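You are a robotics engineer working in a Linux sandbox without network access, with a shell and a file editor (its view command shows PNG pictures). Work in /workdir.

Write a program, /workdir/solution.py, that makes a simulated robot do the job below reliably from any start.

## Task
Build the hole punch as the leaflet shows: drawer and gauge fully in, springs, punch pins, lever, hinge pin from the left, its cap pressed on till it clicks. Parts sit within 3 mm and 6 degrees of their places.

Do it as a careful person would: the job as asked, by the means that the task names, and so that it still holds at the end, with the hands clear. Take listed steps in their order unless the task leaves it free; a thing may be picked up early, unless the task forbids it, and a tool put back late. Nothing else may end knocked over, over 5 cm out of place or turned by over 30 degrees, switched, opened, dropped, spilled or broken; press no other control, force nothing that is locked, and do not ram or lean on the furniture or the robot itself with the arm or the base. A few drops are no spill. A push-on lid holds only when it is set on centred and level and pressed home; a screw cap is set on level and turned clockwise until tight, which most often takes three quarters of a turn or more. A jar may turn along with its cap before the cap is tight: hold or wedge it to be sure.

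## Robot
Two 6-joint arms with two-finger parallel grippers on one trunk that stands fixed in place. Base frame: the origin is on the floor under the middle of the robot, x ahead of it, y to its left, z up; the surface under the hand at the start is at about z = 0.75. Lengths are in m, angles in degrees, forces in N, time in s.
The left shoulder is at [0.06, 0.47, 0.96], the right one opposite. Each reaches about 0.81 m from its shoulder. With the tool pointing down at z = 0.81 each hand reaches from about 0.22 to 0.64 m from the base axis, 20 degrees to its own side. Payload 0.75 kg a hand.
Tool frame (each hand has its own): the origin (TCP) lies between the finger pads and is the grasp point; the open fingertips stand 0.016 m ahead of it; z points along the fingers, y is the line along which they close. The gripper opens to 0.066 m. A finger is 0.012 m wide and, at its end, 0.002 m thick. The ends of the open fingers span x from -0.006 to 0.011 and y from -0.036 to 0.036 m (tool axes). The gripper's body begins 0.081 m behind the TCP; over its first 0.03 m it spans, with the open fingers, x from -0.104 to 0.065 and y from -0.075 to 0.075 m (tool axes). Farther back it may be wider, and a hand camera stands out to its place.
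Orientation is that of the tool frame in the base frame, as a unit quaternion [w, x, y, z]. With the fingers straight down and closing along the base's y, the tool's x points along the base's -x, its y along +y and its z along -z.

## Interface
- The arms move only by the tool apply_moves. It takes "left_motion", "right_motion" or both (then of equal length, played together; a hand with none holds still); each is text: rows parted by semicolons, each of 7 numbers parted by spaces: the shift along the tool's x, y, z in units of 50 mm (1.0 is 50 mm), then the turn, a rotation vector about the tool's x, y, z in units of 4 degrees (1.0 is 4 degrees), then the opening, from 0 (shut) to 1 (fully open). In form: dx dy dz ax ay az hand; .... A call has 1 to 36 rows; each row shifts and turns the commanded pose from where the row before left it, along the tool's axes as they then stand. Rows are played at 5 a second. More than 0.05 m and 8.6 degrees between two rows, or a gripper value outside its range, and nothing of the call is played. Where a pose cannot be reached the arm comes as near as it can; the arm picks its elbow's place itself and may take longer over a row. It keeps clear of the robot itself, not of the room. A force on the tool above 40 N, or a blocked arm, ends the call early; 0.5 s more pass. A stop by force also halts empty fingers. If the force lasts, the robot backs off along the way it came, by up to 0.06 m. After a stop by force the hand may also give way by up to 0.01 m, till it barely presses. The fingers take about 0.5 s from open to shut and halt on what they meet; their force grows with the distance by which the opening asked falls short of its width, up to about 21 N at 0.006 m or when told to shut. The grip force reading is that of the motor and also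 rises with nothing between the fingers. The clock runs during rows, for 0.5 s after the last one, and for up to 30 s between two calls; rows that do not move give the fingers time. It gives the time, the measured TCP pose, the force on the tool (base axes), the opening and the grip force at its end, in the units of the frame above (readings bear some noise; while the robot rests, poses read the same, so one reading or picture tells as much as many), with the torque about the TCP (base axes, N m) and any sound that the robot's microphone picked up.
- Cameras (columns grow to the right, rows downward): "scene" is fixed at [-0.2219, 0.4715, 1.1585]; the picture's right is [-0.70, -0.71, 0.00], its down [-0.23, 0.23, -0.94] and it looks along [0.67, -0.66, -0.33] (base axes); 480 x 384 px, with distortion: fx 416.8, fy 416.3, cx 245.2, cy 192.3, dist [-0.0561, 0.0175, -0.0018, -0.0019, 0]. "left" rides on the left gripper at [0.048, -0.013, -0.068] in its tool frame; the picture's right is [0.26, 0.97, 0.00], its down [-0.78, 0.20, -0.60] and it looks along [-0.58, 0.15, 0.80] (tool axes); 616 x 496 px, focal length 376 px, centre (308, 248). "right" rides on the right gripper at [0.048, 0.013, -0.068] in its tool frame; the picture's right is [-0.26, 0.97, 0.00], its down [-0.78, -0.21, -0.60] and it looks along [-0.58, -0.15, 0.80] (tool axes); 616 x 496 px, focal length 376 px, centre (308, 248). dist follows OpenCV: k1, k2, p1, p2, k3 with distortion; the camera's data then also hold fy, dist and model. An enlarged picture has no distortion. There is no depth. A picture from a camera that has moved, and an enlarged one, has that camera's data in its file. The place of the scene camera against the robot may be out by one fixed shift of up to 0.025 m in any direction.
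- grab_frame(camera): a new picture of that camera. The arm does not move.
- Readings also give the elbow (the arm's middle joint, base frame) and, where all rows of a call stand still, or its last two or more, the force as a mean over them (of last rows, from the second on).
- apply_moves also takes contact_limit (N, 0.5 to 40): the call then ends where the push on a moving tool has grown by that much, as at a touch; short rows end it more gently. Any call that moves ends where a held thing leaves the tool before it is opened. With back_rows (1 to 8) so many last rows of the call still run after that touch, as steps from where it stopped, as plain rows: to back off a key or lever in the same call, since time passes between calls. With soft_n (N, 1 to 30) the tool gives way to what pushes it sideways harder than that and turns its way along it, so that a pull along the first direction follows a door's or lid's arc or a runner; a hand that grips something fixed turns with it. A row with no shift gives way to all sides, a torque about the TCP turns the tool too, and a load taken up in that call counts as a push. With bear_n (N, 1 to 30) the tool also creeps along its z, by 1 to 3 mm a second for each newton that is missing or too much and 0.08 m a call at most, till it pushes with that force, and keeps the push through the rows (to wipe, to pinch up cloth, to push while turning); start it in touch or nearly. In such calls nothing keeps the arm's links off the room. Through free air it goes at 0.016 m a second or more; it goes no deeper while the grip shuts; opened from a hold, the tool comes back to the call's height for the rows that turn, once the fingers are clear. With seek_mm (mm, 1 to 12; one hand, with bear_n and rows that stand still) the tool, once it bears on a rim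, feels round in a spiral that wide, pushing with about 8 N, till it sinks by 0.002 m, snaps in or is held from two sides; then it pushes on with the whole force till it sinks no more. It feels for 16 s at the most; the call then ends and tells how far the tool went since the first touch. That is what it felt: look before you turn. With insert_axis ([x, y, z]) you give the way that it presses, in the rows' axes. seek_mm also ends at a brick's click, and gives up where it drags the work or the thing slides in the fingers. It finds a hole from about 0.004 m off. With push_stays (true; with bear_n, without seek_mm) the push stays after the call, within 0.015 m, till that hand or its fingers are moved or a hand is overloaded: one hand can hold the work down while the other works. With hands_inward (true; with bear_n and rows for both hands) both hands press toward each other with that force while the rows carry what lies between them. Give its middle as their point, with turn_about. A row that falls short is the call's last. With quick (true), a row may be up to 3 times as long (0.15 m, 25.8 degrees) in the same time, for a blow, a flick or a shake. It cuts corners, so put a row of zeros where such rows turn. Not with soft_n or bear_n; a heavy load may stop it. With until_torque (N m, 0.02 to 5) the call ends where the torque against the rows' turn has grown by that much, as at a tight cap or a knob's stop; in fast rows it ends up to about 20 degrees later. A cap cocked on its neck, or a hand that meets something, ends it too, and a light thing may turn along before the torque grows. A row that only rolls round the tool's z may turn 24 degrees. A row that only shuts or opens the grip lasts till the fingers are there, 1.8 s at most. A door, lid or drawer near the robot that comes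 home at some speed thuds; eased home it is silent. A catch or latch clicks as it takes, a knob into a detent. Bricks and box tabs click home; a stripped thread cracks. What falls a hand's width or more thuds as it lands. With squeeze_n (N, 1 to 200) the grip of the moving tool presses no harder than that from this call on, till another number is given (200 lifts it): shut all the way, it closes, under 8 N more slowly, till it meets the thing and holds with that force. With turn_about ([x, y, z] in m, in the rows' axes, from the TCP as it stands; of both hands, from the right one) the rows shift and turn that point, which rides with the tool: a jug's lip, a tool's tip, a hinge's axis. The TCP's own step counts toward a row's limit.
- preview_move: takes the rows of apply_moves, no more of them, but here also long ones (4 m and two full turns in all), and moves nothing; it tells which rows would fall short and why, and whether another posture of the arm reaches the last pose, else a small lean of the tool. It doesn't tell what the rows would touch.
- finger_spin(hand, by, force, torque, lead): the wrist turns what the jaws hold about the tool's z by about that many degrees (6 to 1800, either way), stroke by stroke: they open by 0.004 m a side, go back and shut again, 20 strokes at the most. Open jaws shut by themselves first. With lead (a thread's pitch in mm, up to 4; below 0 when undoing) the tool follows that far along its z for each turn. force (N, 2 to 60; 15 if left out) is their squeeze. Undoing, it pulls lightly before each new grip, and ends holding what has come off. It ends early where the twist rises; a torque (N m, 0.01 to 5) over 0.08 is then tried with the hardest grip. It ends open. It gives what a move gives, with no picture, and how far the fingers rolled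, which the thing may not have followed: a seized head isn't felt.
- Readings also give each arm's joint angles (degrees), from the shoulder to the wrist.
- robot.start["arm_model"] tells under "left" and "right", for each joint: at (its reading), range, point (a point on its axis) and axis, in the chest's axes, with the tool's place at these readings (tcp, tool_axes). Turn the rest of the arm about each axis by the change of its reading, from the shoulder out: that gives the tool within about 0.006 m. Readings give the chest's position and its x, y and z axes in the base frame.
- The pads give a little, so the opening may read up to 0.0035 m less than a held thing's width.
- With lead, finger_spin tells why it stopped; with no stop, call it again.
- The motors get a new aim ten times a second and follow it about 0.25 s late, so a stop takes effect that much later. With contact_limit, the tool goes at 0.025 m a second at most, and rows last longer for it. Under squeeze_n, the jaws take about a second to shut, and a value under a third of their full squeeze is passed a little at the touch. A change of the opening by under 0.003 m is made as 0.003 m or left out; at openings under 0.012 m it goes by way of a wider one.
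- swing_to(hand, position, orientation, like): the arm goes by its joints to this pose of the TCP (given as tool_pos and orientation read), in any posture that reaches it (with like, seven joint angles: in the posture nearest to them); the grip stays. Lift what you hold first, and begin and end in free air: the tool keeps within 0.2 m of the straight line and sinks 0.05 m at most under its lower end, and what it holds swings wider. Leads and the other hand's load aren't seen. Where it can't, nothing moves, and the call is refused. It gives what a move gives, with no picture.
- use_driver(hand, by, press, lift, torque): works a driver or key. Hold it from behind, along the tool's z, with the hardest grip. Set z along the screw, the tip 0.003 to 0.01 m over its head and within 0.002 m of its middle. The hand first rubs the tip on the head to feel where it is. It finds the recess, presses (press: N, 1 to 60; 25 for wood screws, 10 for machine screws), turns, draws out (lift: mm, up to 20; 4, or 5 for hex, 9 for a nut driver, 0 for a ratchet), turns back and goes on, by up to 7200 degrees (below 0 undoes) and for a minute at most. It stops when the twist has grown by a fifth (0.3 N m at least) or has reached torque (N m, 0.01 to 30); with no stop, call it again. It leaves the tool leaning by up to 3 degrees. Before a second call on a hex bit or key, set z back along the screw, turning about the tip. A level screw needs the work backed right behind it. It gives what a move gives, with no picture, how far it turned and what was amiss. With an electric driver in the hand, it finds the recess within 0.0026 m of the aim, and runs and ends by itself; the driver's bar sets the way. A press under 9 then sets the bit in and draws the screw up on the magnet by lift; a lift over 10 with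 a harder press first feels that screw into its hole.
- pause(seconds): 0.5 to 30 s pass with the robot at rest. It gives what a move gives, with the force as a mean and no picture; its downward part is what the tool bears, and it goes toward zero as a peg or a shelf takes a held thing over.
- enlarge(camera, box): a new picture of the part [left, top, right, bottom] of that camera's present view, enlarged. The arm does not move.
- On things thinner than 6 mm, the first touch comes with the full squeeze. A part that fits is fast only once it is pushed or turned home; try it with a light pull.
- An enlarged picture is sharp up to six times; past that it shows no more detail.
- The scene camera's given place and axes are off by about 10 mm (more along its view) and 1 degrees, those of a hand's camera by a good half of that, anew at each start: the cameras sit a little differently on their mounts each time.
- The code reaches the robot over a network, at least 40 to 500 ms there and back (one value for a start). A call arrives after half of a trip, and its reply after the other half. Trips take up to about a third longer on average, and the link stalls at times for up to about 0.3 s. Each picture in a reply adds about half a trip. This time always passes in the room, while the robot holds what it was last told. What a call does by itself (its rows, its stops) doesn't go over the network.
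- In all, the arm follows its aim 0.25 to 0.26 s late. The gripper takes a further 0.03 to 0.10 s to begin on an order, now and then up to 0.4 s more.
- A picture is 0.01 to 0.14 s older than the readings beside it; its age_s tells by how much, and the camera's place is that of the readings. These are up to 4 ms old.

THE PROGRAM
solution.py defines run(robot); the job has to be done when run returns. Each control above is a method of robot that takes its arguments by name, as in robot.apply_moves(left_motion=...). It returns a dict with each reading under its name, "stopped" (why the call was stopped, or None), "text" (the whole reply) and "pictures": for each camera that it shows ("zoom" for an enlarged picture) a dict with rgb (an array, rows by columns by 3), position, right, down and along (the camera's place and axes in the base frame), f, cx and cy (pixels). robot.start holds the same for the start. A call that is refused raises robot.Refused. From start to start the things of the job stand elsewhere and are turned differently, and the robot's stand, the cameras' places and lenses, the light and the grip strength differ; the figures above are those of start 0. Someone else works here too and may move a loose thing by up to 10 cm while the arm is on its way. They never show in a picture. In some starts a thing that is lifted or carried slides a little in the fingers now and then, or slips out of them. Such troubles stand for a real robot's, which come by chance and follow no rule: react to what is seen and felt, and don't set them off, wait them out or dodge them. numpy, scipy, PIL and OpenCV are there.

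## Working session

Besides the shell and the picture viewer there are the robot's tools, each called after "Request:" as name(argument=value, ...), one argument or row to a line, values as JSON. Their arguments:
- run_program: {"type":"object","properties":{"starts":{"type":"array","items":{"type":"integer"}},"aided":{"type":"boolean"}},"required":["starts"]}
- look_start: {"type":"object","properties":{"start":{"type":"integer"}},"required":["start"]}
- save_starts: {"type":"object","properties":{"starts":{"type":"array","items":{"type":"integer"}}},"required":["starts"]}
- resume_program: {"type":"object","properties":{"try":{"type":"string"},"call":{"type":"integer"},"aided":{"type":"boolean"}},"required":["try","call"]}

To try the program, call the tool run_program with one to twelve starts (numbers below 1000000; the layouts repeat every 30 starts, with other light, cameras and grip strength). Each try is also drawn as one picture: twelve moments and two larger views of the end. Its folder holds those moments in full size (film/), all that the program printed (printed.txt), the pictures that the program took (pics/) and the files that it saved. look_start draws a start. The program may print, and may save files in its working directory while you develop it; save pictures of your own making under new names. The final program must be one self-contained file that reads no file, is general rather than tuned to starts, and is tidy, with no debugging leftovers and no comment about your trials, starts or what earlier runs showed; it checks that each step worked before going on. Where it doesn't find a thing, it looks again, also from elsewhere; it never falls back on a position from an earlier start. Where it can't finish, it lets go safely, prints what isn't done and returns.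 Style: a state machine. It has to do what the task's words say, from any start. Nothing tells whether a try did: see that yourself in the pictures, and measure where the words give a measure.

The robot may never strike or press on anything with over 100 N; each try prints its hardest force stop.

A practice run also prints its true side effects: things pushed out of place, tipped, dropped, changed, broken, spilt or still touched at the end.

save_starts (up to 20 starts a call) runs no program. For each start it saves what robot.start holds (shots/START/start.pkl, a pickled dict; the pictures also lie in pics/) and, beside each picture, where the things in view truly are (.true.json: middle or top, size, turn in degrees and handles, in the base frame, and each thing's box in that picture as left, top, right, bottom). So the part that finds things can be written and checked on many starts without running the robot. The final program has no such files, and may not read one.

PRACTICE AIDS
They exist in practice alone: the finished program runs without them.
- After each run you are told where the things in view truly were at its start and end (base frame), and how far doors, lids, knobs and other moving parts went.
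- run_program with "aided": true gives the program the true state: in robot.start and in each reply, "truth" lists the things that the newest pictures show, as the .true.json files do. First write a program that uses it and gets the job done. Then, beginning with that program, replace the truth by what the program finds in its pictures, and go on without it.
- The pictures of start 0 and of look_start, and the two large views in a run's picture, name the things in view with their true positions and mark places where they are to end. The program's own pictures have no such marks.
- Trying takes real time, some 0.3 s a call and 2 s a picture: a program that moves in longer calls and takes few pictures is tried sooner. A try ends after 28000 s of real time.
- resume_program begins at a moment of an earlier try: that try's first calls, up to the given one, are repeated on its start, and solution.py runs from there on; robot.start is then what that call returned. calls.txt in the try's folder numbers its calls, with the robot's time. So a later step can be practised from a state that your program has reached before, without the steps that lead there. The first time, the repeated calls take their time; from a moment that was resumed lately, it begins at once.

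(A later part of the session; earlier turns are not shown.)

```bash
cd /workdir; cat src/f_belief.py src/g_arm.py; cat z_debug.py
```

```text
# ---------------------------------------------------------------- what is known about all poses

class Belief:
    """A Kalman filter over a tree of poses. The root is the parts board, its origin under the punch."""

    def __init__(self):
        self.local, self.parent, self.slot = {}, {}, {}
        self.offsets, self.readings = {}, {}
        self.covariance = np.zeros((0, 0))

    def put(self, name, parent, local, covariance):
        """Enters a pose, or starts it afresh."""
        if name not in self.slot:
            self.slot[name] = slice(len(self.covariance), len(self.covariance) + 6)
            self.covariance = np.pad(self.covariance, (0, 6))
        self.local[name], self.parent[name] = local, parent
        slot = self.slot[name]
        self.covariance[slot], self.covariance[:, slot] = 0, 0
        self.covariance[slot, slot] = covariance

    def put_arm(self, hand, shoulder, joints, mount):
        self.put(f"{hand} shoulder", "stand", shoulder, spread(4, 0.7))
        self.put(f"{hand} joints", f"{hand} shoulder", forward(joints), np.diag((np.array([2, 2, 2, 4, 4, 4]) * DEG) ** 2))
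        self.put(hand, f"{hand} joints", np.eye(4), PLAY)
        self.put(f"{hand} camera", hand, mount, spread([4, 4, 8], 0.7))
        self.offsets[f"{hand} joints"], self.readings[f"{hand} joints"] = np.zeros(6), joints

    def read_joints(self, hand, joints):
        """Follows an arm. What the readings miss fades and grows anew as the joints travel."""
        name, slot = f"{hand} joints", self.slot[hand]
        kept = np.exp(-np.linalg.norm(joints - self.readings[name]) / PLAY_SPAN)
        self.readings[name], self.local[name] = joints, forward(joints + self.offsets[name])
        self.local[hand] = between(np.eye(4), self.local[hand], kept)
        self.covariance[slot] *= kept
        self.covariance[:, slot] *= kept
        self.loosen(hand, PLAY * (1 - kept ** 2))

    def loosen(self, name, covariance):
        self.covariance[self.slot[name], self.slot[name]] += covariance

    def world(self, name):
        return np.eye(4) if name is None else self.world(self.parent[name]) @ self.local[name]

    def joints_for(self, hand, tool):
        """The joint readings at which the tool truly has this pose; takes arrays of poses too."""
        return backward(inverse(self.world(f"{hand} shoulder")) @ tool @ inverse(self.local[hand])) - self.offsets[f"{hand} joints"]

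    def tool_at(self, hand, joints):
        return self.world(f"{hand} shoulder") @ forward(joints + self.offsets[f"{hand} joints"]) @ self.local[hand]

    def _sway(self, name, seen_from):
        """How a pose moves, along its own axes and against another one, with each unknown."""
        sway, back = np.zeros((6, len(self.covariance))), inverse(self.world(name))
        for link, sign in ((name, 1), (seen_from, -1)):
            while link is not None:
                twists = joint_twists(self.readings[link] + self.offsets[link]) if link in self.offsets else np.eye(6)
                sway[:, self.slot[link]] += sign * lever_of(back @ self.world(link)) @ twists
                link = self.parent[link]
        return sway

    def doubt(self, name, seen_from=None):
        sway = self._sway(name, seen_from)
        return sway @ self.covariance @ sway.T

    def correct(self, name, seen_from, place, covariance, prior):
        """Takes in a pose and its covariance that were found, against another pose, from that prior."""
        sway, weight = self._sway(name, seen_from), np.linalg.inv(prior)
        gain = self.covariance @ sway.T @ weight
        relative = inverse(self.world(seen_from)) @ place
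        slack = (np.eye(6) - sway @ gain) @ difference(self.world(name), place)
        for share in (0, 1, 1):
            step = gain @ (difference(self.world(name), self.world(seen_from) @ relative) - share * slack)
            for link, slot in self.slot.items():
                if link in self.offsets:
                    self.offsets[link] = self.offsets[link] + step[slot]
                    self.local[link] = forward(self.readings[link] + self.offsets[link])
                else:
                    self.local[link] = stepped(self.local[link], step[slot])
        self.covariance -= gain @ (prior - covariance) @ gain.T
        self.covariance = (self.covariance + self.covariance.T) / 2

    def assume(self, name, seen_from, place, covariance):
        """Takes in what follows from a touch: the pose is there, within that covariance."""
        prior = self.doubt(name, seen_from) + spread(0.01, 0.01)
        trust = prior @ np.linalg.inv(prior + covariance)
        now = self.world(name)
        self.correct(name, seen_from, stepped(now, trust @ difference(now, place)), prior - trust @ prior, prior)

    def attach(self, name, parent):
        """From now on the pose rides with another one."""
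        change, slot = np.eye(len(self.covariance)), self.slot[name]
        change[slot] = self._sway(name, parent)
        self.local[name], self.parent[name] = inverse(self.world(parent)) @ self.world(name), parent
        self.covariance = change @ self.covariance @ change.T


PLAY, PLAY_SPAN = spread(0.9, 0.25), 30 * DEG


# ---------------------------------------------------------------- moving the arms

FULL_GAP = 0.066
CAMERA_PLACES = {"left": (0.048, -0.013, -0.068), "right": (0.048, 0.013, -0.068)}
STIFFNESS = np.array([70, 230, 200, 10, 50, 10])


def pose_from(position, quaternion):
    return pose(position, Rotation.from_quat(np.roll(quaternion, -1)).as_matrix())


def camera_pose(picture):
    return pose(picture["position"], Rotation.from_matrix(np.c_[picture["right"], picture["down"], picture["along"]]).as_matrix())


class Arm:
    """One arm's readings, and the aim that its rows have built up."""

    def __init__(self, start, hand):
        self.hand = hand
        self.shoulder = pose(np.add(start["chest position"], start["arm_model"][hand]["point"][1]))
        self.misread, self.drag = np.zeros(3), np.ones(6)
        self.read(start)
        self.aim, self.opening = self.joints, self.gap
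        self.mount = pose(CAMERA_PLACES[hand], self.told[:3, :3].T @ camera_pose(start["pictures"][hand])[:3, :3])

    def read(self, reply):
        self.told = pose_from(reply[f"{self.hand}_tool_pos"], reply[f"{self.hand}_orientation"])
        self.joints = backward(inverse(self.shoulder) @ moved(self.told, self.misread))
        self.gap, self.force = reply[f"{self.hand}_finger_gap"], np.array(reply[f"{self.hand}_force"])

    def read_camera(self, picture):
        """A picture tells the pose more finely than the readings, which are brought into line with it."""
        tool = camera_pose(picture) @ inverse(self.mount)
        self.joints = backward(inverse(self.shoulder) @ tool)
        self.misread += 0.4 * np.clip(tool[:3, 3] - self.told[:3, 3] - self.misread, -MM, MM)

    def lead(self, joints):
        sag, friction = sag_and_friction(joints)
        return sag, friction * self.drag

    def resting_aim(self, joints=None):
        joints = self.joints if joints is None else joints
        return joints + self.lead(joints)[0]

    def sliding_aims(self, path):
        """Aims that carry the joints along a path against weight and friction."""
        padded = np.vstack([self.joints, self.joints, path, path[-1]])
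        way = np.tanh((padded[3:] - padded[:-3]) / (0.04 * DEG))
        sag, friction = self.lead(path)
        aims = path + sag + friction * way
        return np.vstack([aims, aims[-1], aims[-1], aims[-1]]), way[-1]

    def learn(self, target, way):
        """Where a free move has ended tells where the robot's aim truly lies, and how strong the friction is."""
        short = target - self.joints
        self.aim = self.aim - 0.35 * short / max(1, np.abs(short).max() / (2 * DEG))
        sliding = np.clip(short, -0.3 * DEG, 0.3 * DEG) * (np.abs(way) > 0.9)
        self.drag = np.clip(self.drag + 0.05 * sliding * way / self.lead(target)[1], 0.6, 1.7)

    def rows(self, aims, openings):
        tools, rows = forward(np.vstack([self.aim, aims])), []
        for before, after, opening in zip(tools, tools[1:], openings):
            step = difference(before, after)
            numbers = np.r_[step[:3] / 0.05, step[3:] / (4 * DEG), np.clip(opening / FULL_GAP, 0, 1)]
            rows.append(" ".join(f"{number:.6f}" for number in numbers))
        return ";".join(rows)


def timed(path, pace):
    """Spreads a path of joint angles over rows, easing in and out; pace is a share of the top speed."""
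    legs = [np.linspace(a, b, int(np.abs(b - a).max() / (3 * DEG)) + 1, endpoint=False) for a, b in zip(path, path[1:])]
    path = np.vstack([*legs, path[-1]])
    tools = forward(path)
    steps = np.array([size_of(difference(a, b)) for a, b in zip(tools, tools[1:])])
    cost = np.maximum((steps / [42, 7]).max(1), np.abs(np.diff(path, axis=0)).max(1) / (9 * DEG)) / pace
    clock = np.r_[0, np.cumsum(cost + 1e-9)]
    count = int(np.ceil(clock[-1])) + 2
    speed = np.minimum(1, np.minimum(np.arange(count) + 1, count - np.arange(count)) / 3 + 0.17)
    times = np.cumsum(speed) / speed.sum() * clock[-1]
    return np.array([np.interp(times, clock, column) for column in path.T]).T


class Mover:
    """Sends rows to the robot and keeps the belief in step with the readings."""

    def __init__(self, robot, belief):
        self.robot, self.belief = robot, belief
        self.arms = {hand: Arm(robot.start, hand) for hand in HANDS}
        self.clicked = False

    def take(self, reply):
        for hand, arm in self.arms.items():
            arm.read(reply)
            self.belief.read_joints(hand, arm.joints)
        return self.listen(reply)

    def listen(self, reply):
        sounds = " ".join(line for line in reply["text"].splitlines() if line.startswith("heard"))
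        self.clicked = self.clicked or "snap" in sounds or "click" in sounds
        return reply

    def anchor(self, hand):
        """Sets the robot's aim outright to where the arm stands, so that the rows count from a known pose."""
        arm = self.arms[hand]
        arm.aim = arm.resting_aim()
        aim = arm.shoulder @ forward(arm.aim)
        try:
            self.take(self.robot.swing_to(hand=hand, position=aim[:3, 3].tolist(),
                                          orientation=np.roll(Rotation.from_matrix(aim[:3, :3]).as_quat(), 1).tolist()))
        except self.robot.Refused:
            pass

    def play(self, aims, openings=None):
        """Plays aims for one or both hands. Gives the reason if the robot stopped short."""
        count = max(len(a) for a in aims.values())
        openings = {hand: np.atleast_1d((openings or {}).get(hand, self.arms[hand].opening)) for hand in aims}
        for first in range(0, count, 36):
            index = np.arange(first, min(count, first + 36))
            reason = self._send({hand: [np.take(it[hand], index, 0, mode="clip") for it in (aims, openings)] for hand in aims})
            if reason:
                for hand in aims:
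                    self.anchor(hand)
                return reason
        return None

    def _send(self, motions):
        try:
            reply = self.robot.apply_moves(**{f"{hand}_motion": self.arms[hand].rows(*motion) for hand, motion in motions.items()})
        except self.robot.Refused as refusal:
            return f"refused: {refusal}"
        for hand, (aims, openings) in motions.items():
            self.arms[hand].aim, self.arms[hand].opening = aims[-1], openings[-1]
        return self.take(reply)["stopped"] or next((key for key in reply if "out of reach" in key), None)

    def follow(self, hand, path, pace=1.0, opening=None, free=True):
        """Moves along a path of joint angles and comes to rest at its end."""
        arm = self.arms[hand]
        path = timed(np.vstack([arm.joints, path]), pace)
        aims, way = arm.sliding_aims(path)
        reason = self.play({hand: np.vstack([aims, arm.resting_aim(path[-1])])}, None if opening is None else {hand: opening})
        if free and not reason:
            arm.learn(path[-1], way)
        return reason

    def line_to(self, hand, tool, start=None):
        """Joint angles along the straight way to a pose of the tool."""
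        start = self.belief.world(hand) if start is None else start
        step = difference(start, tool)
        count = int(max(size_of(step)) / 10) + 1
        return self.belief.joints_for(hand, np.array([stepped(start, step * (k + 1) / count) for k in range(count)]))

    def glide(self, hand, tool, pace=0.3, opening=None, free=True):
        return self.follow(hand, self.line_to(hand, tool), pace, opening, free)

    def settle(self, hand, tool, within, point=Grip.PINCH, pace=0.15):
        """Brings a point of the tool to its place within so many millimetres, as far as the readings tell."""
        for _ in range(3):
            shift, angle = size_of(difference(self.belief.world(hand) @ pose(point), tool @ pose(point)))
            reason = (shift > within or angle > within) and self.glide(hand, tool, pace)
            if reason:
                return reason
        return None

    def set_opening(self, hand, opening, rows=1):
        """Opens or shuts the fingers, over several rows for a gentle touch."""
        arm = self.arms[hand]
        openings = np.linspace(min(arm.opening, arm.gap + 0.006), opening, rows + 1)[1:]
        return self.play({hand: [arm.aim] * (rows + 4)}, {hand: openings})




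import pickle,time,os,copy,traceback,io,base64,zlib
np.set_printoptions(precision=2,suppress=True,linewidth=220)
U=np.r_[[1000]*3,[57.3]*3];DBG=dict(n=0,calls=0,t0=time.process_time(),k=0);RESUME=None;LIMIT=6
def say(*a):
    print(f"[{DBG['calls']}]",*a,file=open('out.txt','a'))
def track(M,r,*a,**k):
    for h in a[0]:
        A=M.arms[h];q=A.aim-sag_and_friction(A.joints)[0];T=forward(A.joints);d=difference(forward(q),T)
        print(DBG['calls'],h[0],len(a[0][h]),(A.joints/DEG).round().astype(int),'res',(A.joints-q)/DEG,'mm',(T[:3,3]-forward(q)[:3,3])*1000,'F',A.force,file=open('track.txt','a'))
def _wrap(cls,name,after):
    f=getattr(cls,name)
    def g(self,*a,**k):
        r=f(self,*a,**k);after(self,r,*a,**k);return r
    setattr(cls,name,g)
class _Counting:
    def __init__(s,r): s.r=r;s.start=r.start;s.Refused=r.Refused
    def __getattr__(s,n):
        def call(**k):
            try: o=getattr(s.r,n)(**k)
            except s.r.Refused as e: say('REFUSED',n,str(e)[:200]);raise
            DBG['calls']+=1;DBG['t']=o.get('time_s',DBG.get('t'))
            if o.get('stopped'): say('STOPPED',o['stopped'])
            if n in('enlarge','grab_frame') and (DBG['calls']<8 or any(w in o['text'] for w in('heard','snap','click','thud'))): say('PICTEXT',o['text'][:300].replace('\n',' / '))
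            for line in o['text'].split('\n') if n not in('enlarge','grab_frame') else []:
                if line.strip() and not line.startswith(('left_','right_','chest','time_s','left joints','right joints')): say('TEXT',line[:300])
            return o
        return call
def _looked(S,v,hand,*a,**k):
    DBG['n']+=1
    d=dict(jpg=cv2.imencode('.jpg',v.rgb[:,:,::-1],[1,96])[1],f=v.f,centre=v.centre,camera=v.camera,hand=hand,things={n:S.belief.world(n) for n in S.shapes},fits=list(v.fits),
           tools={h:(S.belief.world(h),S.arms[h].gap+0.002*(S.held_by(h) is not None)) for h in HANDS})
    pickle.dump(d,open(f"L{DBG['n']:03d}.pkl",'wb'))
    say(f"L{DBG['n']}",hand,f"z{v.f/376:.1f}",' '.join(f"{n or 'board'}:{f.support:.2f}/{f.count}{'' if f.taken else '!'}{f.note}" for n,f in v.fits.items() if f.count))
_wrap(Scene,'look',_looked);_wrap(Mover,'play',track)
_measure=Scene.measure
def measure(S,v,n):
    c=v.hand+' camera';r0=inverse(S.belief.world(c))@S.belief.world(n);f=_measure(S,v,n);r1=inverse(S.belief.world(c))@S.belief.world(n)
    m=S.shapes[n].middle if n else apply(inverse(r0),[0,0,0.15]);f.note=f"({np.linalg.norm(apply(r1,m)-apply(r0,m))*1000:.1f},{size_of(difference(r0,r1))[1]:.1f}d)";return f
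Scene.measure=measure
def fmtp(M): return f"{M[:3,3]*1000} {turn_vector(M[:3,:3])/DEG}"
_wrap(Finder,'find',lambda F,r,n,*a,**k:say('find',n,r and fmtp(F.belief.world(n)),'merit',getattr(F,'merit',0),f"cpu {time.process_time()-DBG['t0']:.0f}"))
_wrap(Scene,'find_fingers',lambda S,r,h:say('fingers',h,r,difference(S.arms[h].mount,S.belief.local[h+' camera'])*U))
_wrap(Scene,'find_board',lambda S,r,h:say('board',h,r))
_wrap(Planner,'stopover',lambda P,r,n,*a:say('stopover',n,r and (fmtp(r[0]),r[1].hand,r[1].lean)))
_wrap(Handler,'pick',lambda H,r,n,p:say('picked',n,p.hand,p.lean,'gap',round(H.scene.arms[p.hand].gap*1000,1),'slip',difference(inverse(p.hold),H.belief.local[n])*U))
_wrap(Router,'watch',lambda R,r,h,*a:say('watch',h,r,R.belief.world(h+' camera')[:3,3]*1000))
def _fit(tag):
    def f(F,r,*a,**k):
        al,si=F.error();ex=()
        if tag=='look':
            ex=('base',F.belief.world('base')[:2,3]*1000,round(yaw_of(F.belief.world('base')[:3,0]),1))
            if isinstance(F,Pushing): ex+=('play',difference(np.eye(4),F.belief.local[F.hand])*U)
        say('  ',type(F).__name__[0],F.hand[0],tag,*((round(a[tag=='peck']*1000,1),) if tag!='look' else ()),f'short {al*1000:.1f} aside',np.round(si*1000,1),'rot',np.round(difference(F.tool(al),F.belief.world(F.hand))[3:]*57.3,1),'F',F.scene.arms[F.hand].force,*ex)
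    return f
for n in('look','peck','go_on'): _wrap(Fitting,n,_fit(n))
_wrap(Guide,'slide_to',_fit('slide'));_wrap(Pushing,'look',_fit('look'))
_wrap(Pushing,'aims_toward',lambda F,r,f:say('   force',F.hand,f))
_wrap(Fitting,'feel_rim',lambda F,r:say('   rim done',np.round(F.error()[0]*1000,1),np.round(F.error()[1]*1000,1)))
_wrap(Scene,'prefers',lambda S,r,v,n,*a:say('prefers',n,r))
def _checked(J,r):
    s=SEATS[J.name];say('check',J.name,r,np.array(s.misfit(J.belief.local[J.name],s.mark))*[1000,1000,1],fmtp(inverse(s.pose)@J.belief.local[J.name]),'base',fmtp(J.belief.world('base')))
_wrap(Job,'check',_checked)
_wrap(Handler,'examine',lambda H,r,n:say('examine',n,r,np.array(SEATS[n].misfit(H.belief.local[n],SEATS[n].mark))*[1000,1000,1]))
_wrap(Pushing,'push_home',lambda F,r,b:say('pushed',F.name,F.hand,F.plan.lean,round(F.error()[0]*1000,1),'base',fmtp(F.belief.world('base'))))
_print=print
def print(*a,**k):
    if 'file' not in k: say('PRINT',*a)
    _print(*a,**k)
def _statics():
    d={}
    for k,v in list(globals().items()):
        if isinstance(v,(type,Shape,Kind)) and not k.startswith('_'): d[k]=v
    for k,s in SEATS.items():
        d['seat',k]=s;d['shape',k]=s.kind.shape
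        for i,g in enumerate(s.kind.grips+[s.push]):
            if g: d['grip',k,i]=g
    return d
def dump_job(job):
    ids={id(v):k for k,v in _statics().items()};ids[id(job.scene.robot)]='robot'
    for v in job.scene.lenses.values(): v.rgb=v.smooth=None;v.hands=[]
    class P(pickle.Pickler):
        def persistent_id(s,o): return ids.get(id(o))
    b=io.BytesIO();P(b).dump((job,{k:DBG[k] for k in('n','calls','k')}));return b.getvalue()
def load_job(data,robot):
    job=_load_job(data,robot);job.scene.__dict__.setdefault('lost_at',collections.defaultdict(list));return job
def _load_job(data,robot):
    d=_statics();d['robot']=robot
    class P(pickle.Unpickler):
        def persistent_load(s,k): return d[k]
    job,dbg=P(io.BytesIO(data)).load();DBG.update(dbg);return job
_step=Job.step
def step(J):
    if sum(J.setbacks.values())>LIMIT or time.process_time()-DBG['t0']>900: J.state='end';say('DEV STOP');return
    DBG['k']+=1;open(f"S{DBG['k']:02d}.pkl",'wb').write(dump_job(J))
    say(f"==== S{DBG['k']:02d}",J.state,J.name,J.plan and (J.plan.hand,J.plan.lean),f"cpu {time.process_time()-DBG['t0']:.0f} t {DBG.get('t')}");_step(J)
Job.step=step
def run(robot):
    robot=_Counting(robot)
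    try:
        J=load_job(zlib.decompress(base64.b64decode(RESUME)),robot) if RESUME else Job(robot)
        if RESUME:
            DBG['k']-=1
            if 'left_tool_pos' in robot.start:
                J.mover.take(robot.start)
                for A in J.mover.arms.values():
                    if A.gap>A.opening+0.004 and not J.scene.held_by(A.hand) or A.gap<A.opening-0.004: A.opening=A.gap
            for h in HANDS: J.mover.anchor(h)
        go(J)
    except Exception: say(traceback.format_exc());print(traceback.format_exc()[-300:])
def go(J): J.run();say('END',f"cpu {time.process_time()-DBG['t0']:.0f} t {DBG.get('t')}")
```

```bash
cd /workdir; cat src/c_models.py src/j_finder.py
```

```text
# ---------------------------------------------------------------- the things of the job

def make_board():
    s = Shape().box((-120, 160), (-345, 345), (-12, 0), bevel=0.6)
    s.box((152, 160), (-345, 345), (0, 15.4), bevel=0.6)
    s.box((-75, 75), (-85, 85), (0, 1))
    s.box((101, 123), (-195, -105), (0, 17.7), bevel=0.6)
    s.box((108, 122), (-290, -266), (0, 6), bevel=0.6)
    s.box((9, 105.5), (253, 261), (0, 8), bevel=0.6).box((9, 105.5), (289, 297), (0, 8), bevel=0.6)
    for y in (125, 175):
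        s.draw(circle(3.6, (112, -y), 12), 17.7)
        s.lathe([(0, 3.5), (6, 3.5)], (105, y), sides=16)
    for y in (-303, -223):
        s.box((50, 70), (y - 4, y + 4), (0, 9.8), bevel=0.5)
        for x in (54, 63.3):
            s.box((x, x + 2.7), (y - 4, y + 4), (9.8, 12.8), bevel=0.5)
    return s.finish(1.0)


def make_base():
    s = Shape().box((-57.7, 57.7), (-61.6, 61.6), (1, 3.5), bevel=0.3).box((-58, 58), (-62, 62), (3.5, 20), bevel=1.5)
    for k in (-1, 1):
        s.box((3, 36), (k * 24, k * 46), (24, 41), bevel=0.8).box((25, 36), (k * 24, k * 46), (20, 25), bevel=0.8)
        s.lathe([(41, 9), (44.9, 9)], (14, k * 35)).draw(circle(7.5, (14, k * 35)), 44.91)
        s.box((29, 58), (k * 52, k * 56), (20, 87), bevel=0.8).box((29, 58), (k * 45, k * 52), (61, 67), bevel=0.8)
        for x in ((29, 33.5), (54.5, 58)):
            s.box(x, (k * 45, k * 52), (67, 72.7), bevel=0.8)
        s.draw(circle(3.05, (44, 78.1), 16), k * 56, 1, k).draw(circle(3.05, (44, 78.1), 16), k * 52, 1, -k)
    s.draw(rectangle((-1.9, 29.9), (3.6, 16)), -62, 1, -1).draw(rectangle((-40, -28), (8.4, 16.2)), 62, 1, 1)
    return s.finish()


def make_drawer():
    s = Shape().box((0, 119), (-15.3, 15.3), (0, 10.6), bevel=0.8).draw(rectangle((2.1, 116.4), (-13.4, 13.4)), 10.6)
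    return s.box((-2.65, 0), (-17.95, 17.95), (-1, 14), bevel=0.8).box((-18, -2.65), (-6.9, 6.9), (-1.4, 16.6), bevel=1.5).finish()


def make_gauge():
    return Shape().box((0, 100), (-5.65, 5.65), (0, 7.3), bevel=0.6).box((-12, 0), (-9.2, 9.2), (0, 22.7), bevel=1.5).finish()


def make_spring():
    """An open coil: seen from any one side it is one turn shorter than it stands."""
    s = Shape().lathe([(1.4, 6.3), (16.6, 6.3)], bevel=0.7).draw(circle(4.9), 16.6).draw(circle(4.9), 1.4, facing=-1)
    return s.box((-0.1, 0.1), (-0.1, 0.1), (0, 18), edges=False).finish()


def make_pin():
    return Shape().lathe([(0, 7), (7, 7)]).lathe([(-34.5, 3), (0, 3)]).finish()


def make_lever():
    s = Shape().lathe([(-51.5, 6.95), (51.5, 6.95)], axis=1, bevel=0.5).box((-10, 9.7), (-51.5, 51.5), (-10.85, -6.85), bevel=0.8)
    wing = np.vstack([[(-9, 44.2)], circle(5.45, (-40.5, 38.75), 16, 0)[4:8], [(-53.8, 25.4)]])
    handle = np.vstack([[(-50, 25.1)], circle(8.1, (-91.9, 17), 16, 0)[4:9]])
    for outline in (wing, handle):
        s.prism(np.vstack([outline, outline * [1, -1]]), (-10.85, -6.85), bevel=0.8)
    for k in (-1, 1):
        s.box((-91.9, -5.5), (k * 22.2, k * 25.1), (-6.85, 0.7), bevel=0.8).draw(circle(2.9, sides=16), k * 51.5, 1, k)
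    return s.finish()


def octagonal(profile):
    """An eight-sided solid along x from pairs of level and width across the flats."""
    return Shape().solid(np.vstack([layer(octagon(width), level, 0) for level, width in profile]))


def make_hinge_pin():
    s = octagonal([(-11.7, 10.8), (-10.9, 12.05), (0, 12.05)])
    return s.lathe([(0, 2.47), (121.5, 2.47), (124.5, 1.1)], axis=0, creases=False).draw(circle(1.1, sides=8), 124.5, 0).finish()


def make_cap():
    return octagonal([(-15.9, 10.2), (-14.3, 12.05), (0, 12.05)]).draw(octagon(6), 0, 0).finish()


def make_leaflet():
    return Shape().prism([(172, -12), (385, 255), (400, 255), (400, -12)], (-260, 260), axis=1).finish(8)


@functools.lru_cache(maxsize=200)
def make_fingers(gap_mm, whole_hand=False):
    """The fingers in the tool's frame; the whole hand has the gripper's body and the camera as well."""
    s = Shape()
    for k in (-1, 1):
        def sides(z):
            return k * (gap_mm / 2 + 0.08 + 0.0974 * (16 - z)), k * (gap_mm / 2 + 1.8 + 0.4365 * (16 - z))

        s.solid([(x, y, z) for z in (16, -38) for x in (-0.9 - 0.357 * (16 - z), 9.1 + 0.193 * (16 - z)) for y in sides(z)])
        s.lines = [line for line in s.lines if s.corners[list(line[:2]), 2].max() > 0 or whole_hand]
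        knee = [(19.5, -38), (12.5, -39)] + list(circle(8.5, (18, -48.84), 16)[[2, 1, 0, 15, 14, 13, 12]])
        s.solid([(x, y, z) for x, z in knee for y in (sides(z)[0], sides(-38)[1])], edges=whole_hand)
        s.box((-20, 20), (k * (gap_mm / 2 + 7), sides(-38)[1]), (-81, -38 if whole_hand else -57), edges=whole_hand)
    if whole_hand:
        s.box((-30, 45), (-75, 75), (-190, -81)).box((-104, 65), (-45, 45), (-150, -81)).box((32, 64), (-30, 30), (-81, -60))
    return s.finish(3 if whole_hand else 0.5)


BOARD, BASE, LEAFLET = make_board(), make_base(), make_leaflet()
TABLE = Shape().box((-400, 600), (-800, 800), (-40, -12)).finish(100)
PLATFORM = Shape().box((-300, 185), (-600, 600), (700, 840)).finish(100)


class Grip:
    """A way to hold a part: the point between the fingertips, the closing line and the way of the fingers.

    With no width it is a way to push the part with the edge of the shut fingertips.
    """
    PINCH, NAIL = np.array([4, 0, 12]) * MM, np.array([-0.9, 0, 16]) * MM

    def __init__(self, point, closing, approach, width, leans, cost=0.0, for_fitting=True):
        self.point, self.closing, self.approach = np.array(point) * MM, unit(closing), unit(approach)
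        self.width, self.leans, self.cost, self.for_fitting = width * MM, leans, cost, for_fitting
        self.touch = self.PINCH if width else self.NAIL

    def tool(self, lean):
        """The tool's pose in the part's frame, leaning toward its camera by so many degrees."""
        axes = np.c_[np.cross(self.closing, self.approach), self.closing, self.approach] @ turn(Y * -lean * DEG)
        return pose(self.point - axes @ self.touch, axes)


class Kind:
    """A sort of part: its shape, the ways it can lie and the ways it can be held.

    Round ones have an axis. end_for_end turns round one whose two ends look much the same, reversal one whose ends are the same.
    """

    def __init__(self, shape, weight_centre, undersides, grips, axis=None, end_for_end=None, reversal=None):
        self.shape, self.grips, self.axis, self.end_for_end, self.reversal = shape, grips, axis, end_for_end, reversal
        self.centre = np.array(weight_centre) * MM
        self.rests = [self._resting(unit(down)) for down in undersides]
        self.long = shape.radius > 0.04

    def _resting(self, down):
        """The pose in which the part lies on that side, its weight's centre over the origin."""
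        planes = ConvexHull(self.shape.corners).equations
        depth = -(planes[:, :3] @ self.centre + planes[:, 3])
        face = np.argmax(planes[:, :3] @ down / depth)
        normal = planes[face, :3]
        rotation = turn(X * np.pi) @ turn_onto(normal, Z) if normal[2] > 0.5 else turn_onto(normal, -Z)
        return pose(Z * depth[face] - rotation @ self.centre, rotation)

    def spins(self):
        """The turns that leave a part as it was."""
        spins = [np.eye(4)] if self.axis is None else [pose(rotation=turn(self.axis * a * DEG)) for a in range(0, 360, 15)]
        return spins if self.reversal is None else spins + [self.reversal @ spin for spin in spins]

    def levelled(self, place):
        """The same pose of a round part, spun so that its y lies level."""
        side = np.cross(Z, place[:3, :3] @ (Z if self.axis is None else self.axis))
        if self.axis is not Z or np.linalg.norm(side) < 0.2:
            return place
        local = place[:3, :3].T @ unit(side)
        return place @ pose(rotation=turn(self.axis * np.arctan2(np.cross(Y, local) @ self.axis, local @ Y)))


def both_ways(point, closing, approach, width, leans, **options):
    return [Grip(point, closing * k, approach, width, leans, **options) for k in (1, -1)]


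USUAL_LEANS, ANY_LEAN = (20, 28, 12, 36), (0, 15, -15, 30)
DRAWER = Kind(make_drawer(), (48, 0, 4), [-Z, Z, Y, -Y],
              [Grip((72, 0, 7.5), Y, -Z, 30.7, USUAL_LEANS)] + both_ways((50, 0, 7.5), Y, -Z, 30.7, ANY_LEAN, for_fitting=False),
              end_for_end=at(118, 0, 0, 180))
GAUGE = Kind(make_gauge(), (25, 0, 7), [-Z, Y, -Y],
             [Grip((64, 0, 6), Y, -Z, 11.3, USUAL_LEANS)] + both_ways((28, 0, 6), Y, -Z, 11.3, ANY_LEAN, for_fitting=False)
             + both_ways((-6, 0, 17), X, -Z, 12, (-40, 50), for_fitting=False, cost=20), end_for_end=at(94, 0, 0, 180))
SPRING = Kind(make_spring(), (0, 0, 9), [-Z, X],
              [Grip((0, 0, 11.5), Y, -Z, 13, USUAL_LEANS + (5, -45, -52)), Grip((-2.5, 0, 12.5), Y, -Z, 13, USUAL_LEANS, cost=8)],
              axis=Z, reversal=pose(Z * 0.018, turn(X * np.pi)))
PIN = Kind(make_pin(), (0, 0, -7), [-Z, X, Z], [Grip((0, 0, 3), Y, -Z, 14, USUAL_LEANS + (5, -15, -30, -45, -52))], axis=Z)
LEVER = Kind(make_lever(), (-25, 0, -6), [-Z], both_ways((-24, 0, -0.5), Y, -Z, 50.2, (12, 20, 4, 28, -10, -20)))
HINGE_PIN = Kind(make_hinge_pin(), (30, 0, 0), [-Z],
                 [Grip((-7, 0, -1), Y, -Z, 12, USUAL_LEANS)] + both_ways((30, 0, 0), Y, -Z, 5, ANY_LEAN, for_fitting=False),
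                 axis=X, end_for_end=at(112.8, 0, 0, 180))
CAP = Kind(make_cap(), (-8.5, 0, 0), [-Z, X, -X],
           [Grip((-10, 0, 0.5), Y, -Z, 12, USUAL_LEANS + (50, 60)), Grip((-5, 0, 0.5), -Y, -Z, 12, (50,), for_fitting=False)],
           axis=X, end_for_end=at(-15.9, 0, 0, 180))


class Seat:
    """A part's place on the base and its way in. Distances are millimetres short of the place.

    The tip leads, and meets an opening at each of the mouths. Within the slack the part counts as home;
    that is measured at its mark, which stays in sight.
    """

    def __init__(self, kind, place, way, tip, mouths, let_go, slack, push=None, rests_on=()):
        self.kind, self.pose, self.way, self.tip = kind, place, way, np.array(tip) * MM
        self.mouths, self.let_go, self.slack = np.array(mouths) * MM, let_go * MM, slack * MM
        self.push, self.rests_on = push, rests_on
        self.mark = push.point if push else kind.shape.middle

    def short(self, distance):
        return moved(self.pose, -self.way * distance)

    def spin_of(self, place):
        """How a round part at that place is spun about its axis, against the seat."""
        if self.kind.axis is None:
            return np.eye(3)
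        rotation = self.pose[:3, :3].T @ place[:3, :3]
        return turn_onto(rotation @ self.kind.axis, self.kind.axis) @ rotation

    def misfit(self, place, point):
        """How far a point of the part is short of its place and off its way, and the part's tilt in degrees."""
        away = apply(place, point) - apply(self.pose, point)
        tilt = turn_vector((self.pose[:3, :3] @ self.spin_of(place)).T @ place[:3, :3])
        return -away @ self.way, np.linalg.norm(np.cross(away, self.way)), np.linalg.norm(tilt) / DEG


def push_at(x, z, leans):
    return Grip((x, 0, z), Y, -Z, 0, leans)


LOW_PUSH, FLAT_PUSH = (32, 27, 38, 23), (80, 72, 60, 45, 30)
SEATS = {
    "drawer": Seat(DRAWER, at(14, -62, 4.8, 90), Y, (119, 0, 5), [119], 87, 1.5, push_at(-18, 8, LOW_PUSH)),
    "gauge": Seat(GAUGE, at(-34, 62, 8.6, -90), -Y, (100, 0, 3.6), [100], 77, 1.5, push_at(-12, 7, LOW_PUSH)),
    "left spring": Seat(SPRING, at(14, 35, 41), -Z, (0, 0, 0), [3.7], 0.3, 2),
    "right spring": Seat(SPRING, at(14, -35, 41), -Z, (0, 0, 0), [3.7], 0.3, 2),
    "left pin": Seat(PIN, at(14, 35, 59), -Z, (0, 0, -34.5), [34.5, 16.5], 2, 2.2, rests_on=["left spring"]),
    "right pin": Seat(PIN, at(14, -35, 59), -Z, (0, 0, -34.5), [34.5, 16.5], 2, 2.2, rests_on=["right spring"]),
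    "lever": Seat(LEVER, at(44, 0, 78), -Z, (0, 0, -10), [19.8, 5.5], 0.3, 1.5),
    "hinge pin": Seat(HINGE_PIN, at(44, 56, 78, -90), -Y, (124.5, 0, 0), [124.5, 120, 16.5], 1, 3,
                      push_at(-11.7, 0, FLAT_PUSH), rests_on=["lever"]),
    "cap": Seat(CAP, at(44, -56.5, 78, 90), Y, (0, 0, 0), [12], 2.2, 1.8, push_at(-15.9, 0, FLAT_PUSH), rests_on=["hinge pin"]),
}


# ---------------------------------------------------------------- finding the parts

LEFT_SIDE, RIGHT_SIDE = ((-0.17, 0.15), (0.05, 0.42)), ((-0.17, 0.15), (-0.42, -0.02))
EVERYWHERE = ((-0.19, 0.17), (-0.43, 0.43))
HOLDERS = {LEVER: [at(98.7, 274.7, 19)], HINGE_PIN: [at(59.5, -209.6, 12.3, -90)], CAP: [at(115, -270, 12, 90)],
           PIN: [at(112, -125, 34.5), at(112, -175, 34.5)], SPRING: [at(105, 125), at(105, 175)]}


def around(point, reach):
    return tuple((c - reach, c + reach) for c in point[:2])


def overhanging(kind):
    """A long part with one end on the table and its middle on the board's edge, or all on the table."""
    poses = [turned_about(kind.rests[0], np.zeros(3), turn(Y * pitch * DEG)) for pitch in (-12, -7, 7, 12, 0)]
    return [moved(place, Z * (-0.012 - apply(place, kind.shape.corners)[:, 2].min())) for place in poses]


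def leaning(kind):
    """A pin that has tipped against something."""
    return [turned_about(kind.rests[0], np.zeros(3), turn(Y * tip * DEG)) for tip in (20, 35, 50, 65)]


def over_board(kind, place):
    """Which corners of a part are over the board."""
    corners = apply(place, kind.shape.corners)[:, :2]
    return ((corners > BOARD.corners.min(0)[:2]) & (corners < BOARD.corners.max(0)[:2])).all(1)


def lies_level(kind, place):
    """Whether a part stands square and wholly on the board."""
    return over_board(kind, place).all() and abs(place[2, :3]).max() > 0.999 and place[2, 3] < 0.04


def haunts(kind, region):
    """Ways of resting and regions in which to search for a part, the likeliest first."""
    yield HOLDERS.get(kind, []), None, []
    yaws = range(0, 360, 4 if kind.long else 12)
    upright = [rest for rest in kind.rests if kind.axis is not None and abs(rest[2, :3] @ kind.axis) > 0.99]
    lying = [rest for rest in kind.rests if not any(rest is it for it in upright)]
    yield (upright[:1], region, [0]) if kind.rests[0] is (upright or [None])[0] else (lying[:1], region, yaws)
    if kind in (DRAWER, GAUGE):
        (front, back), (right, left) = region
        for strip in (((front, -0.09), (right, left)), ((front, back), (0.315, left)), ((front, back), (right, -0.315))):
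            yield overhanging(kind), strip, yaws
    if kind.grips:
        yield lying + (leaning(kind) if kind is PIN else []), region, yaws
        yield upright, region, [0]
        plate = [(max(low, -0.06), min(high, 0.06)) for low, high in region]
        yield [moved(rest, Z * height) for rest in kind.rests[:2] for height in (0.02, 0.042)], plate, yaws


class Finder:
    """Surveys the board from above and searches the pictures for parts."""

    def __init__(self, scene, router):
        self.scene, self.belief, self.router = scene, scene.belief, router

    def calibrate(self, hand):
        """Finds the fingers and the board with one hand's camera, from other places if need be."""
        side = 1 if hand == "left" else -1
        fingers = board = False
        for x, y, distance in ((0, 0, 0.33), (0, 0.07, 0.36), (-0.04, -0.05, 0.36), (0.05, 0.03, 0.3)):
            if self.router.view_from_above(hand, np.array([x, side * y, 0]), (0.2, -side * 0.35, -1), (distance, distance + 0.04)):
                fingers = fingers or self.scene.find_fingers(hand)
                board = fingers and self.scene.find_board(hand)
            if board:
                return
        raise Trouble(f"the {hand} camera does not find the board")

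    def survey(self, region, most=6, views=(), enough=0.06):
        """Takes pictures from above until each spot of the region has been seen about twice."""
        views = list(views)
        cells = np.array(list(itertools.product(*(np.arange(low, high, 0.02) for low, high in region), [0.03])))
        spots = np.array(list(itertools.product(*(np.arange(low - 0.06, high + 0.06, 0.05) for low, high in region), [0.175, 0.21])))
        axes = [facing(yaw, lean) for yaw in range(-180, 180, 30) for lean in (-25, -10, 5)]
        tools = np.array([pose(spot, rotation) for spot in spots[np.abs(spots[:, 1]) < 0.36] for rotation in axes])
        options = {}
        near = [hand for hand, there in zip(HANDS, (region[1][1] > 0.04, region[1][0] < -0.04)) if there]
        for hand in [hand for hand in self.scene.free_hands() if hand in near] or self.scene.free_hands():
            mine = tools[joint_margin(self.belief.joints_for(hand, tools)) > 10]
            options[hand] = mine, self.scene.shows(hand, mine @ self.belief.local[f"{hand} camera"], cells)
        for _ in range(most):
            need = 0.2 ** sum((self.scene.shows(view.hand, view.camera[None], cells)[0] for view in views), np.zeros(len(cells)))
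            if need.mean() < enough:
                break
            choices = []
            for hand, (mine, shown) in options.items():
                effort = np.abs(self.belief.joints_for(hand, mine) - self.scene.arms[hand].joints).sum(1)
                eyes = (mine @ self.belief.local[f"{hand} camera"])[:, :3, 3]
                novelty = np.min([np.linalg.norm(eyes - view.camera[:3, 3], axis=1) for view in views] + [np.full(len(eyes), 0.1)], 0)
                worth = shown @ need * (1 - 0.03 * effort) * (0.03 + novelty)
                choices += [(worth[k], hand, mine[k]) for k in np.argsort(-worth)[:40]]
            for _, hand, tool in sorted(choices, key=lambda choice: -choice[0]):
                if self.scene.clearance(hand, tool, FULL_GAP) > 0.025:
                    self.router.travel(hand, tool, FULL_GAP)
                    views.append(self.scene.look(hand))
                    break
        return views

    def _candidates(self, kind, views, places):
        known = self.scene.things()
        for view in views:
            self.scene.screen(view, [])
        rough, exact = ([Evidence(view, known, slack) for view in views] for slack in (3 if kind.long else 2, 1))
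        for rests, region, yaws in places:
            step = 3 if kind.long and region else 1.5
            starts = [start for _, start in search(rough, kind.shape, rests, yaws, region, step * MM)] if region else rests
            if kind.end_for_end is not None and 180 in yaws:
                starts += [start @ kind.end_for_end for start in starts[:3]]
            found = []
            for start in starts:
                doubt = lying_doubt(start, step, 4, *((0.7, 1.5) if lies_level(kind, start) else (3, 6)))
                fit = fit_shape([(view, kind.shape) for view in views], start, doubt)
                centre = apply(fit.pose, kind.centre)
                free = all(shape.distance(apply(inverse(place), [centre]))[0] > 1.5 * MM for shape, place in known[1:])
                fit.score = sum(evidence.backing(kind.shape, fit.pose) for evidence in exact)
                fit.score *= 1 if over_board(kind, fit.pose).any() else 0.5
                found += [fit] * int(free and fit.support > 0.5)
            yield found

    def find(self, name, kind, views, region, least=0.3):
        """Searches the views for one more part of a kind and enters it under that name."""
        def merit(fit):
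            return fit.score - 0.15 * sum(np.linalg.norm(fit.pose[:3, 3] - spot) < 0.006 for spot in self.scene.lost_at[name])

        best = None
        for found in self._candidates(kind, views, haunts(kind, region)):
            best = max(found + [best] * (best is not None), key=merit, default=None)
            if best is not None and merit(best) > 0.55:
                break
        self.merit = best and merit(best)#DBG
        if best is None or merit(best) < least:
            return False
        place = kind.levelled(best.pose)
        self.scene.enter(name, kind.shape, place, lying_doubt(place, 2, 2, *((0.4, 0.8) if lies_level(kind, place) else (1.5, 3))))
        return True

    def find_again(self, name, kind):
        """Looks for a thing round where it was, then over the whole board."""
        near, views = [(around(spot, 0.13), 3) for spot in self.scene.lost_at[name][-1:]], []
        for region, most in near + [(LEFT_SIDE, 4), (RIGHT_SIDE, 4), (EVERYWHERE, 4)]:
            least = 0.25 if region is EVERYWHERE else 0.5
            region = tuple((max(a[0], b[0]), min(a[1], b[1])) for a, b in zip(region, EVERYWHERE))
            views = self.survey(region, most, views)
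            if self.find(name, kind, views, region, least):
                return
        raise Trouble(f"the {name} is nowhere to be seen")

    def confirm_base(self):
        """Looks whether the base still stands where it is thought to, and searches for it if not."""
        scene, place = self.scene, self.belief.world("base")
        self.belief.loosen("base", lying_doubt(place, 2, 1.5, 0.01, 0.01))
        for hand in scene.free_hands():
            if self.router.view_from_above(hand, place[:3, 3], distances=(0.3, 0.34, 0.38)):
                fits = scene.look(hand).fits
                self.router.park(hand)
                if fits["base"].support > 0.55:
                    return
        self._find_base(around(place[:3, 3], 0.13))

    def _find_base(self, region):
        """Searches for the base together with the parts that are on it."""
        scene, views = self.scene, self.survey(region, 3)
        members = {name: shape for name, shape in scene.shapes.items() if name and "base" in (name, self.belief.parent[name])}
        whole = Shape()
        for name, shape in members.items():
            whole.add(shape, inverse(self.belief.world("base")) @ self.belief.world(name))
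            del scene.shapes[name]
        kind = Kind(whole.finish(1.0), (0, 0, 15), [], [])
        kind.rests = [np.eye(4)]
        found = self.find("base", kind, views, region)
        scene.shapes.update(members)
        if not found:
            raise Trouble("the base is nowhere to be seen")
```

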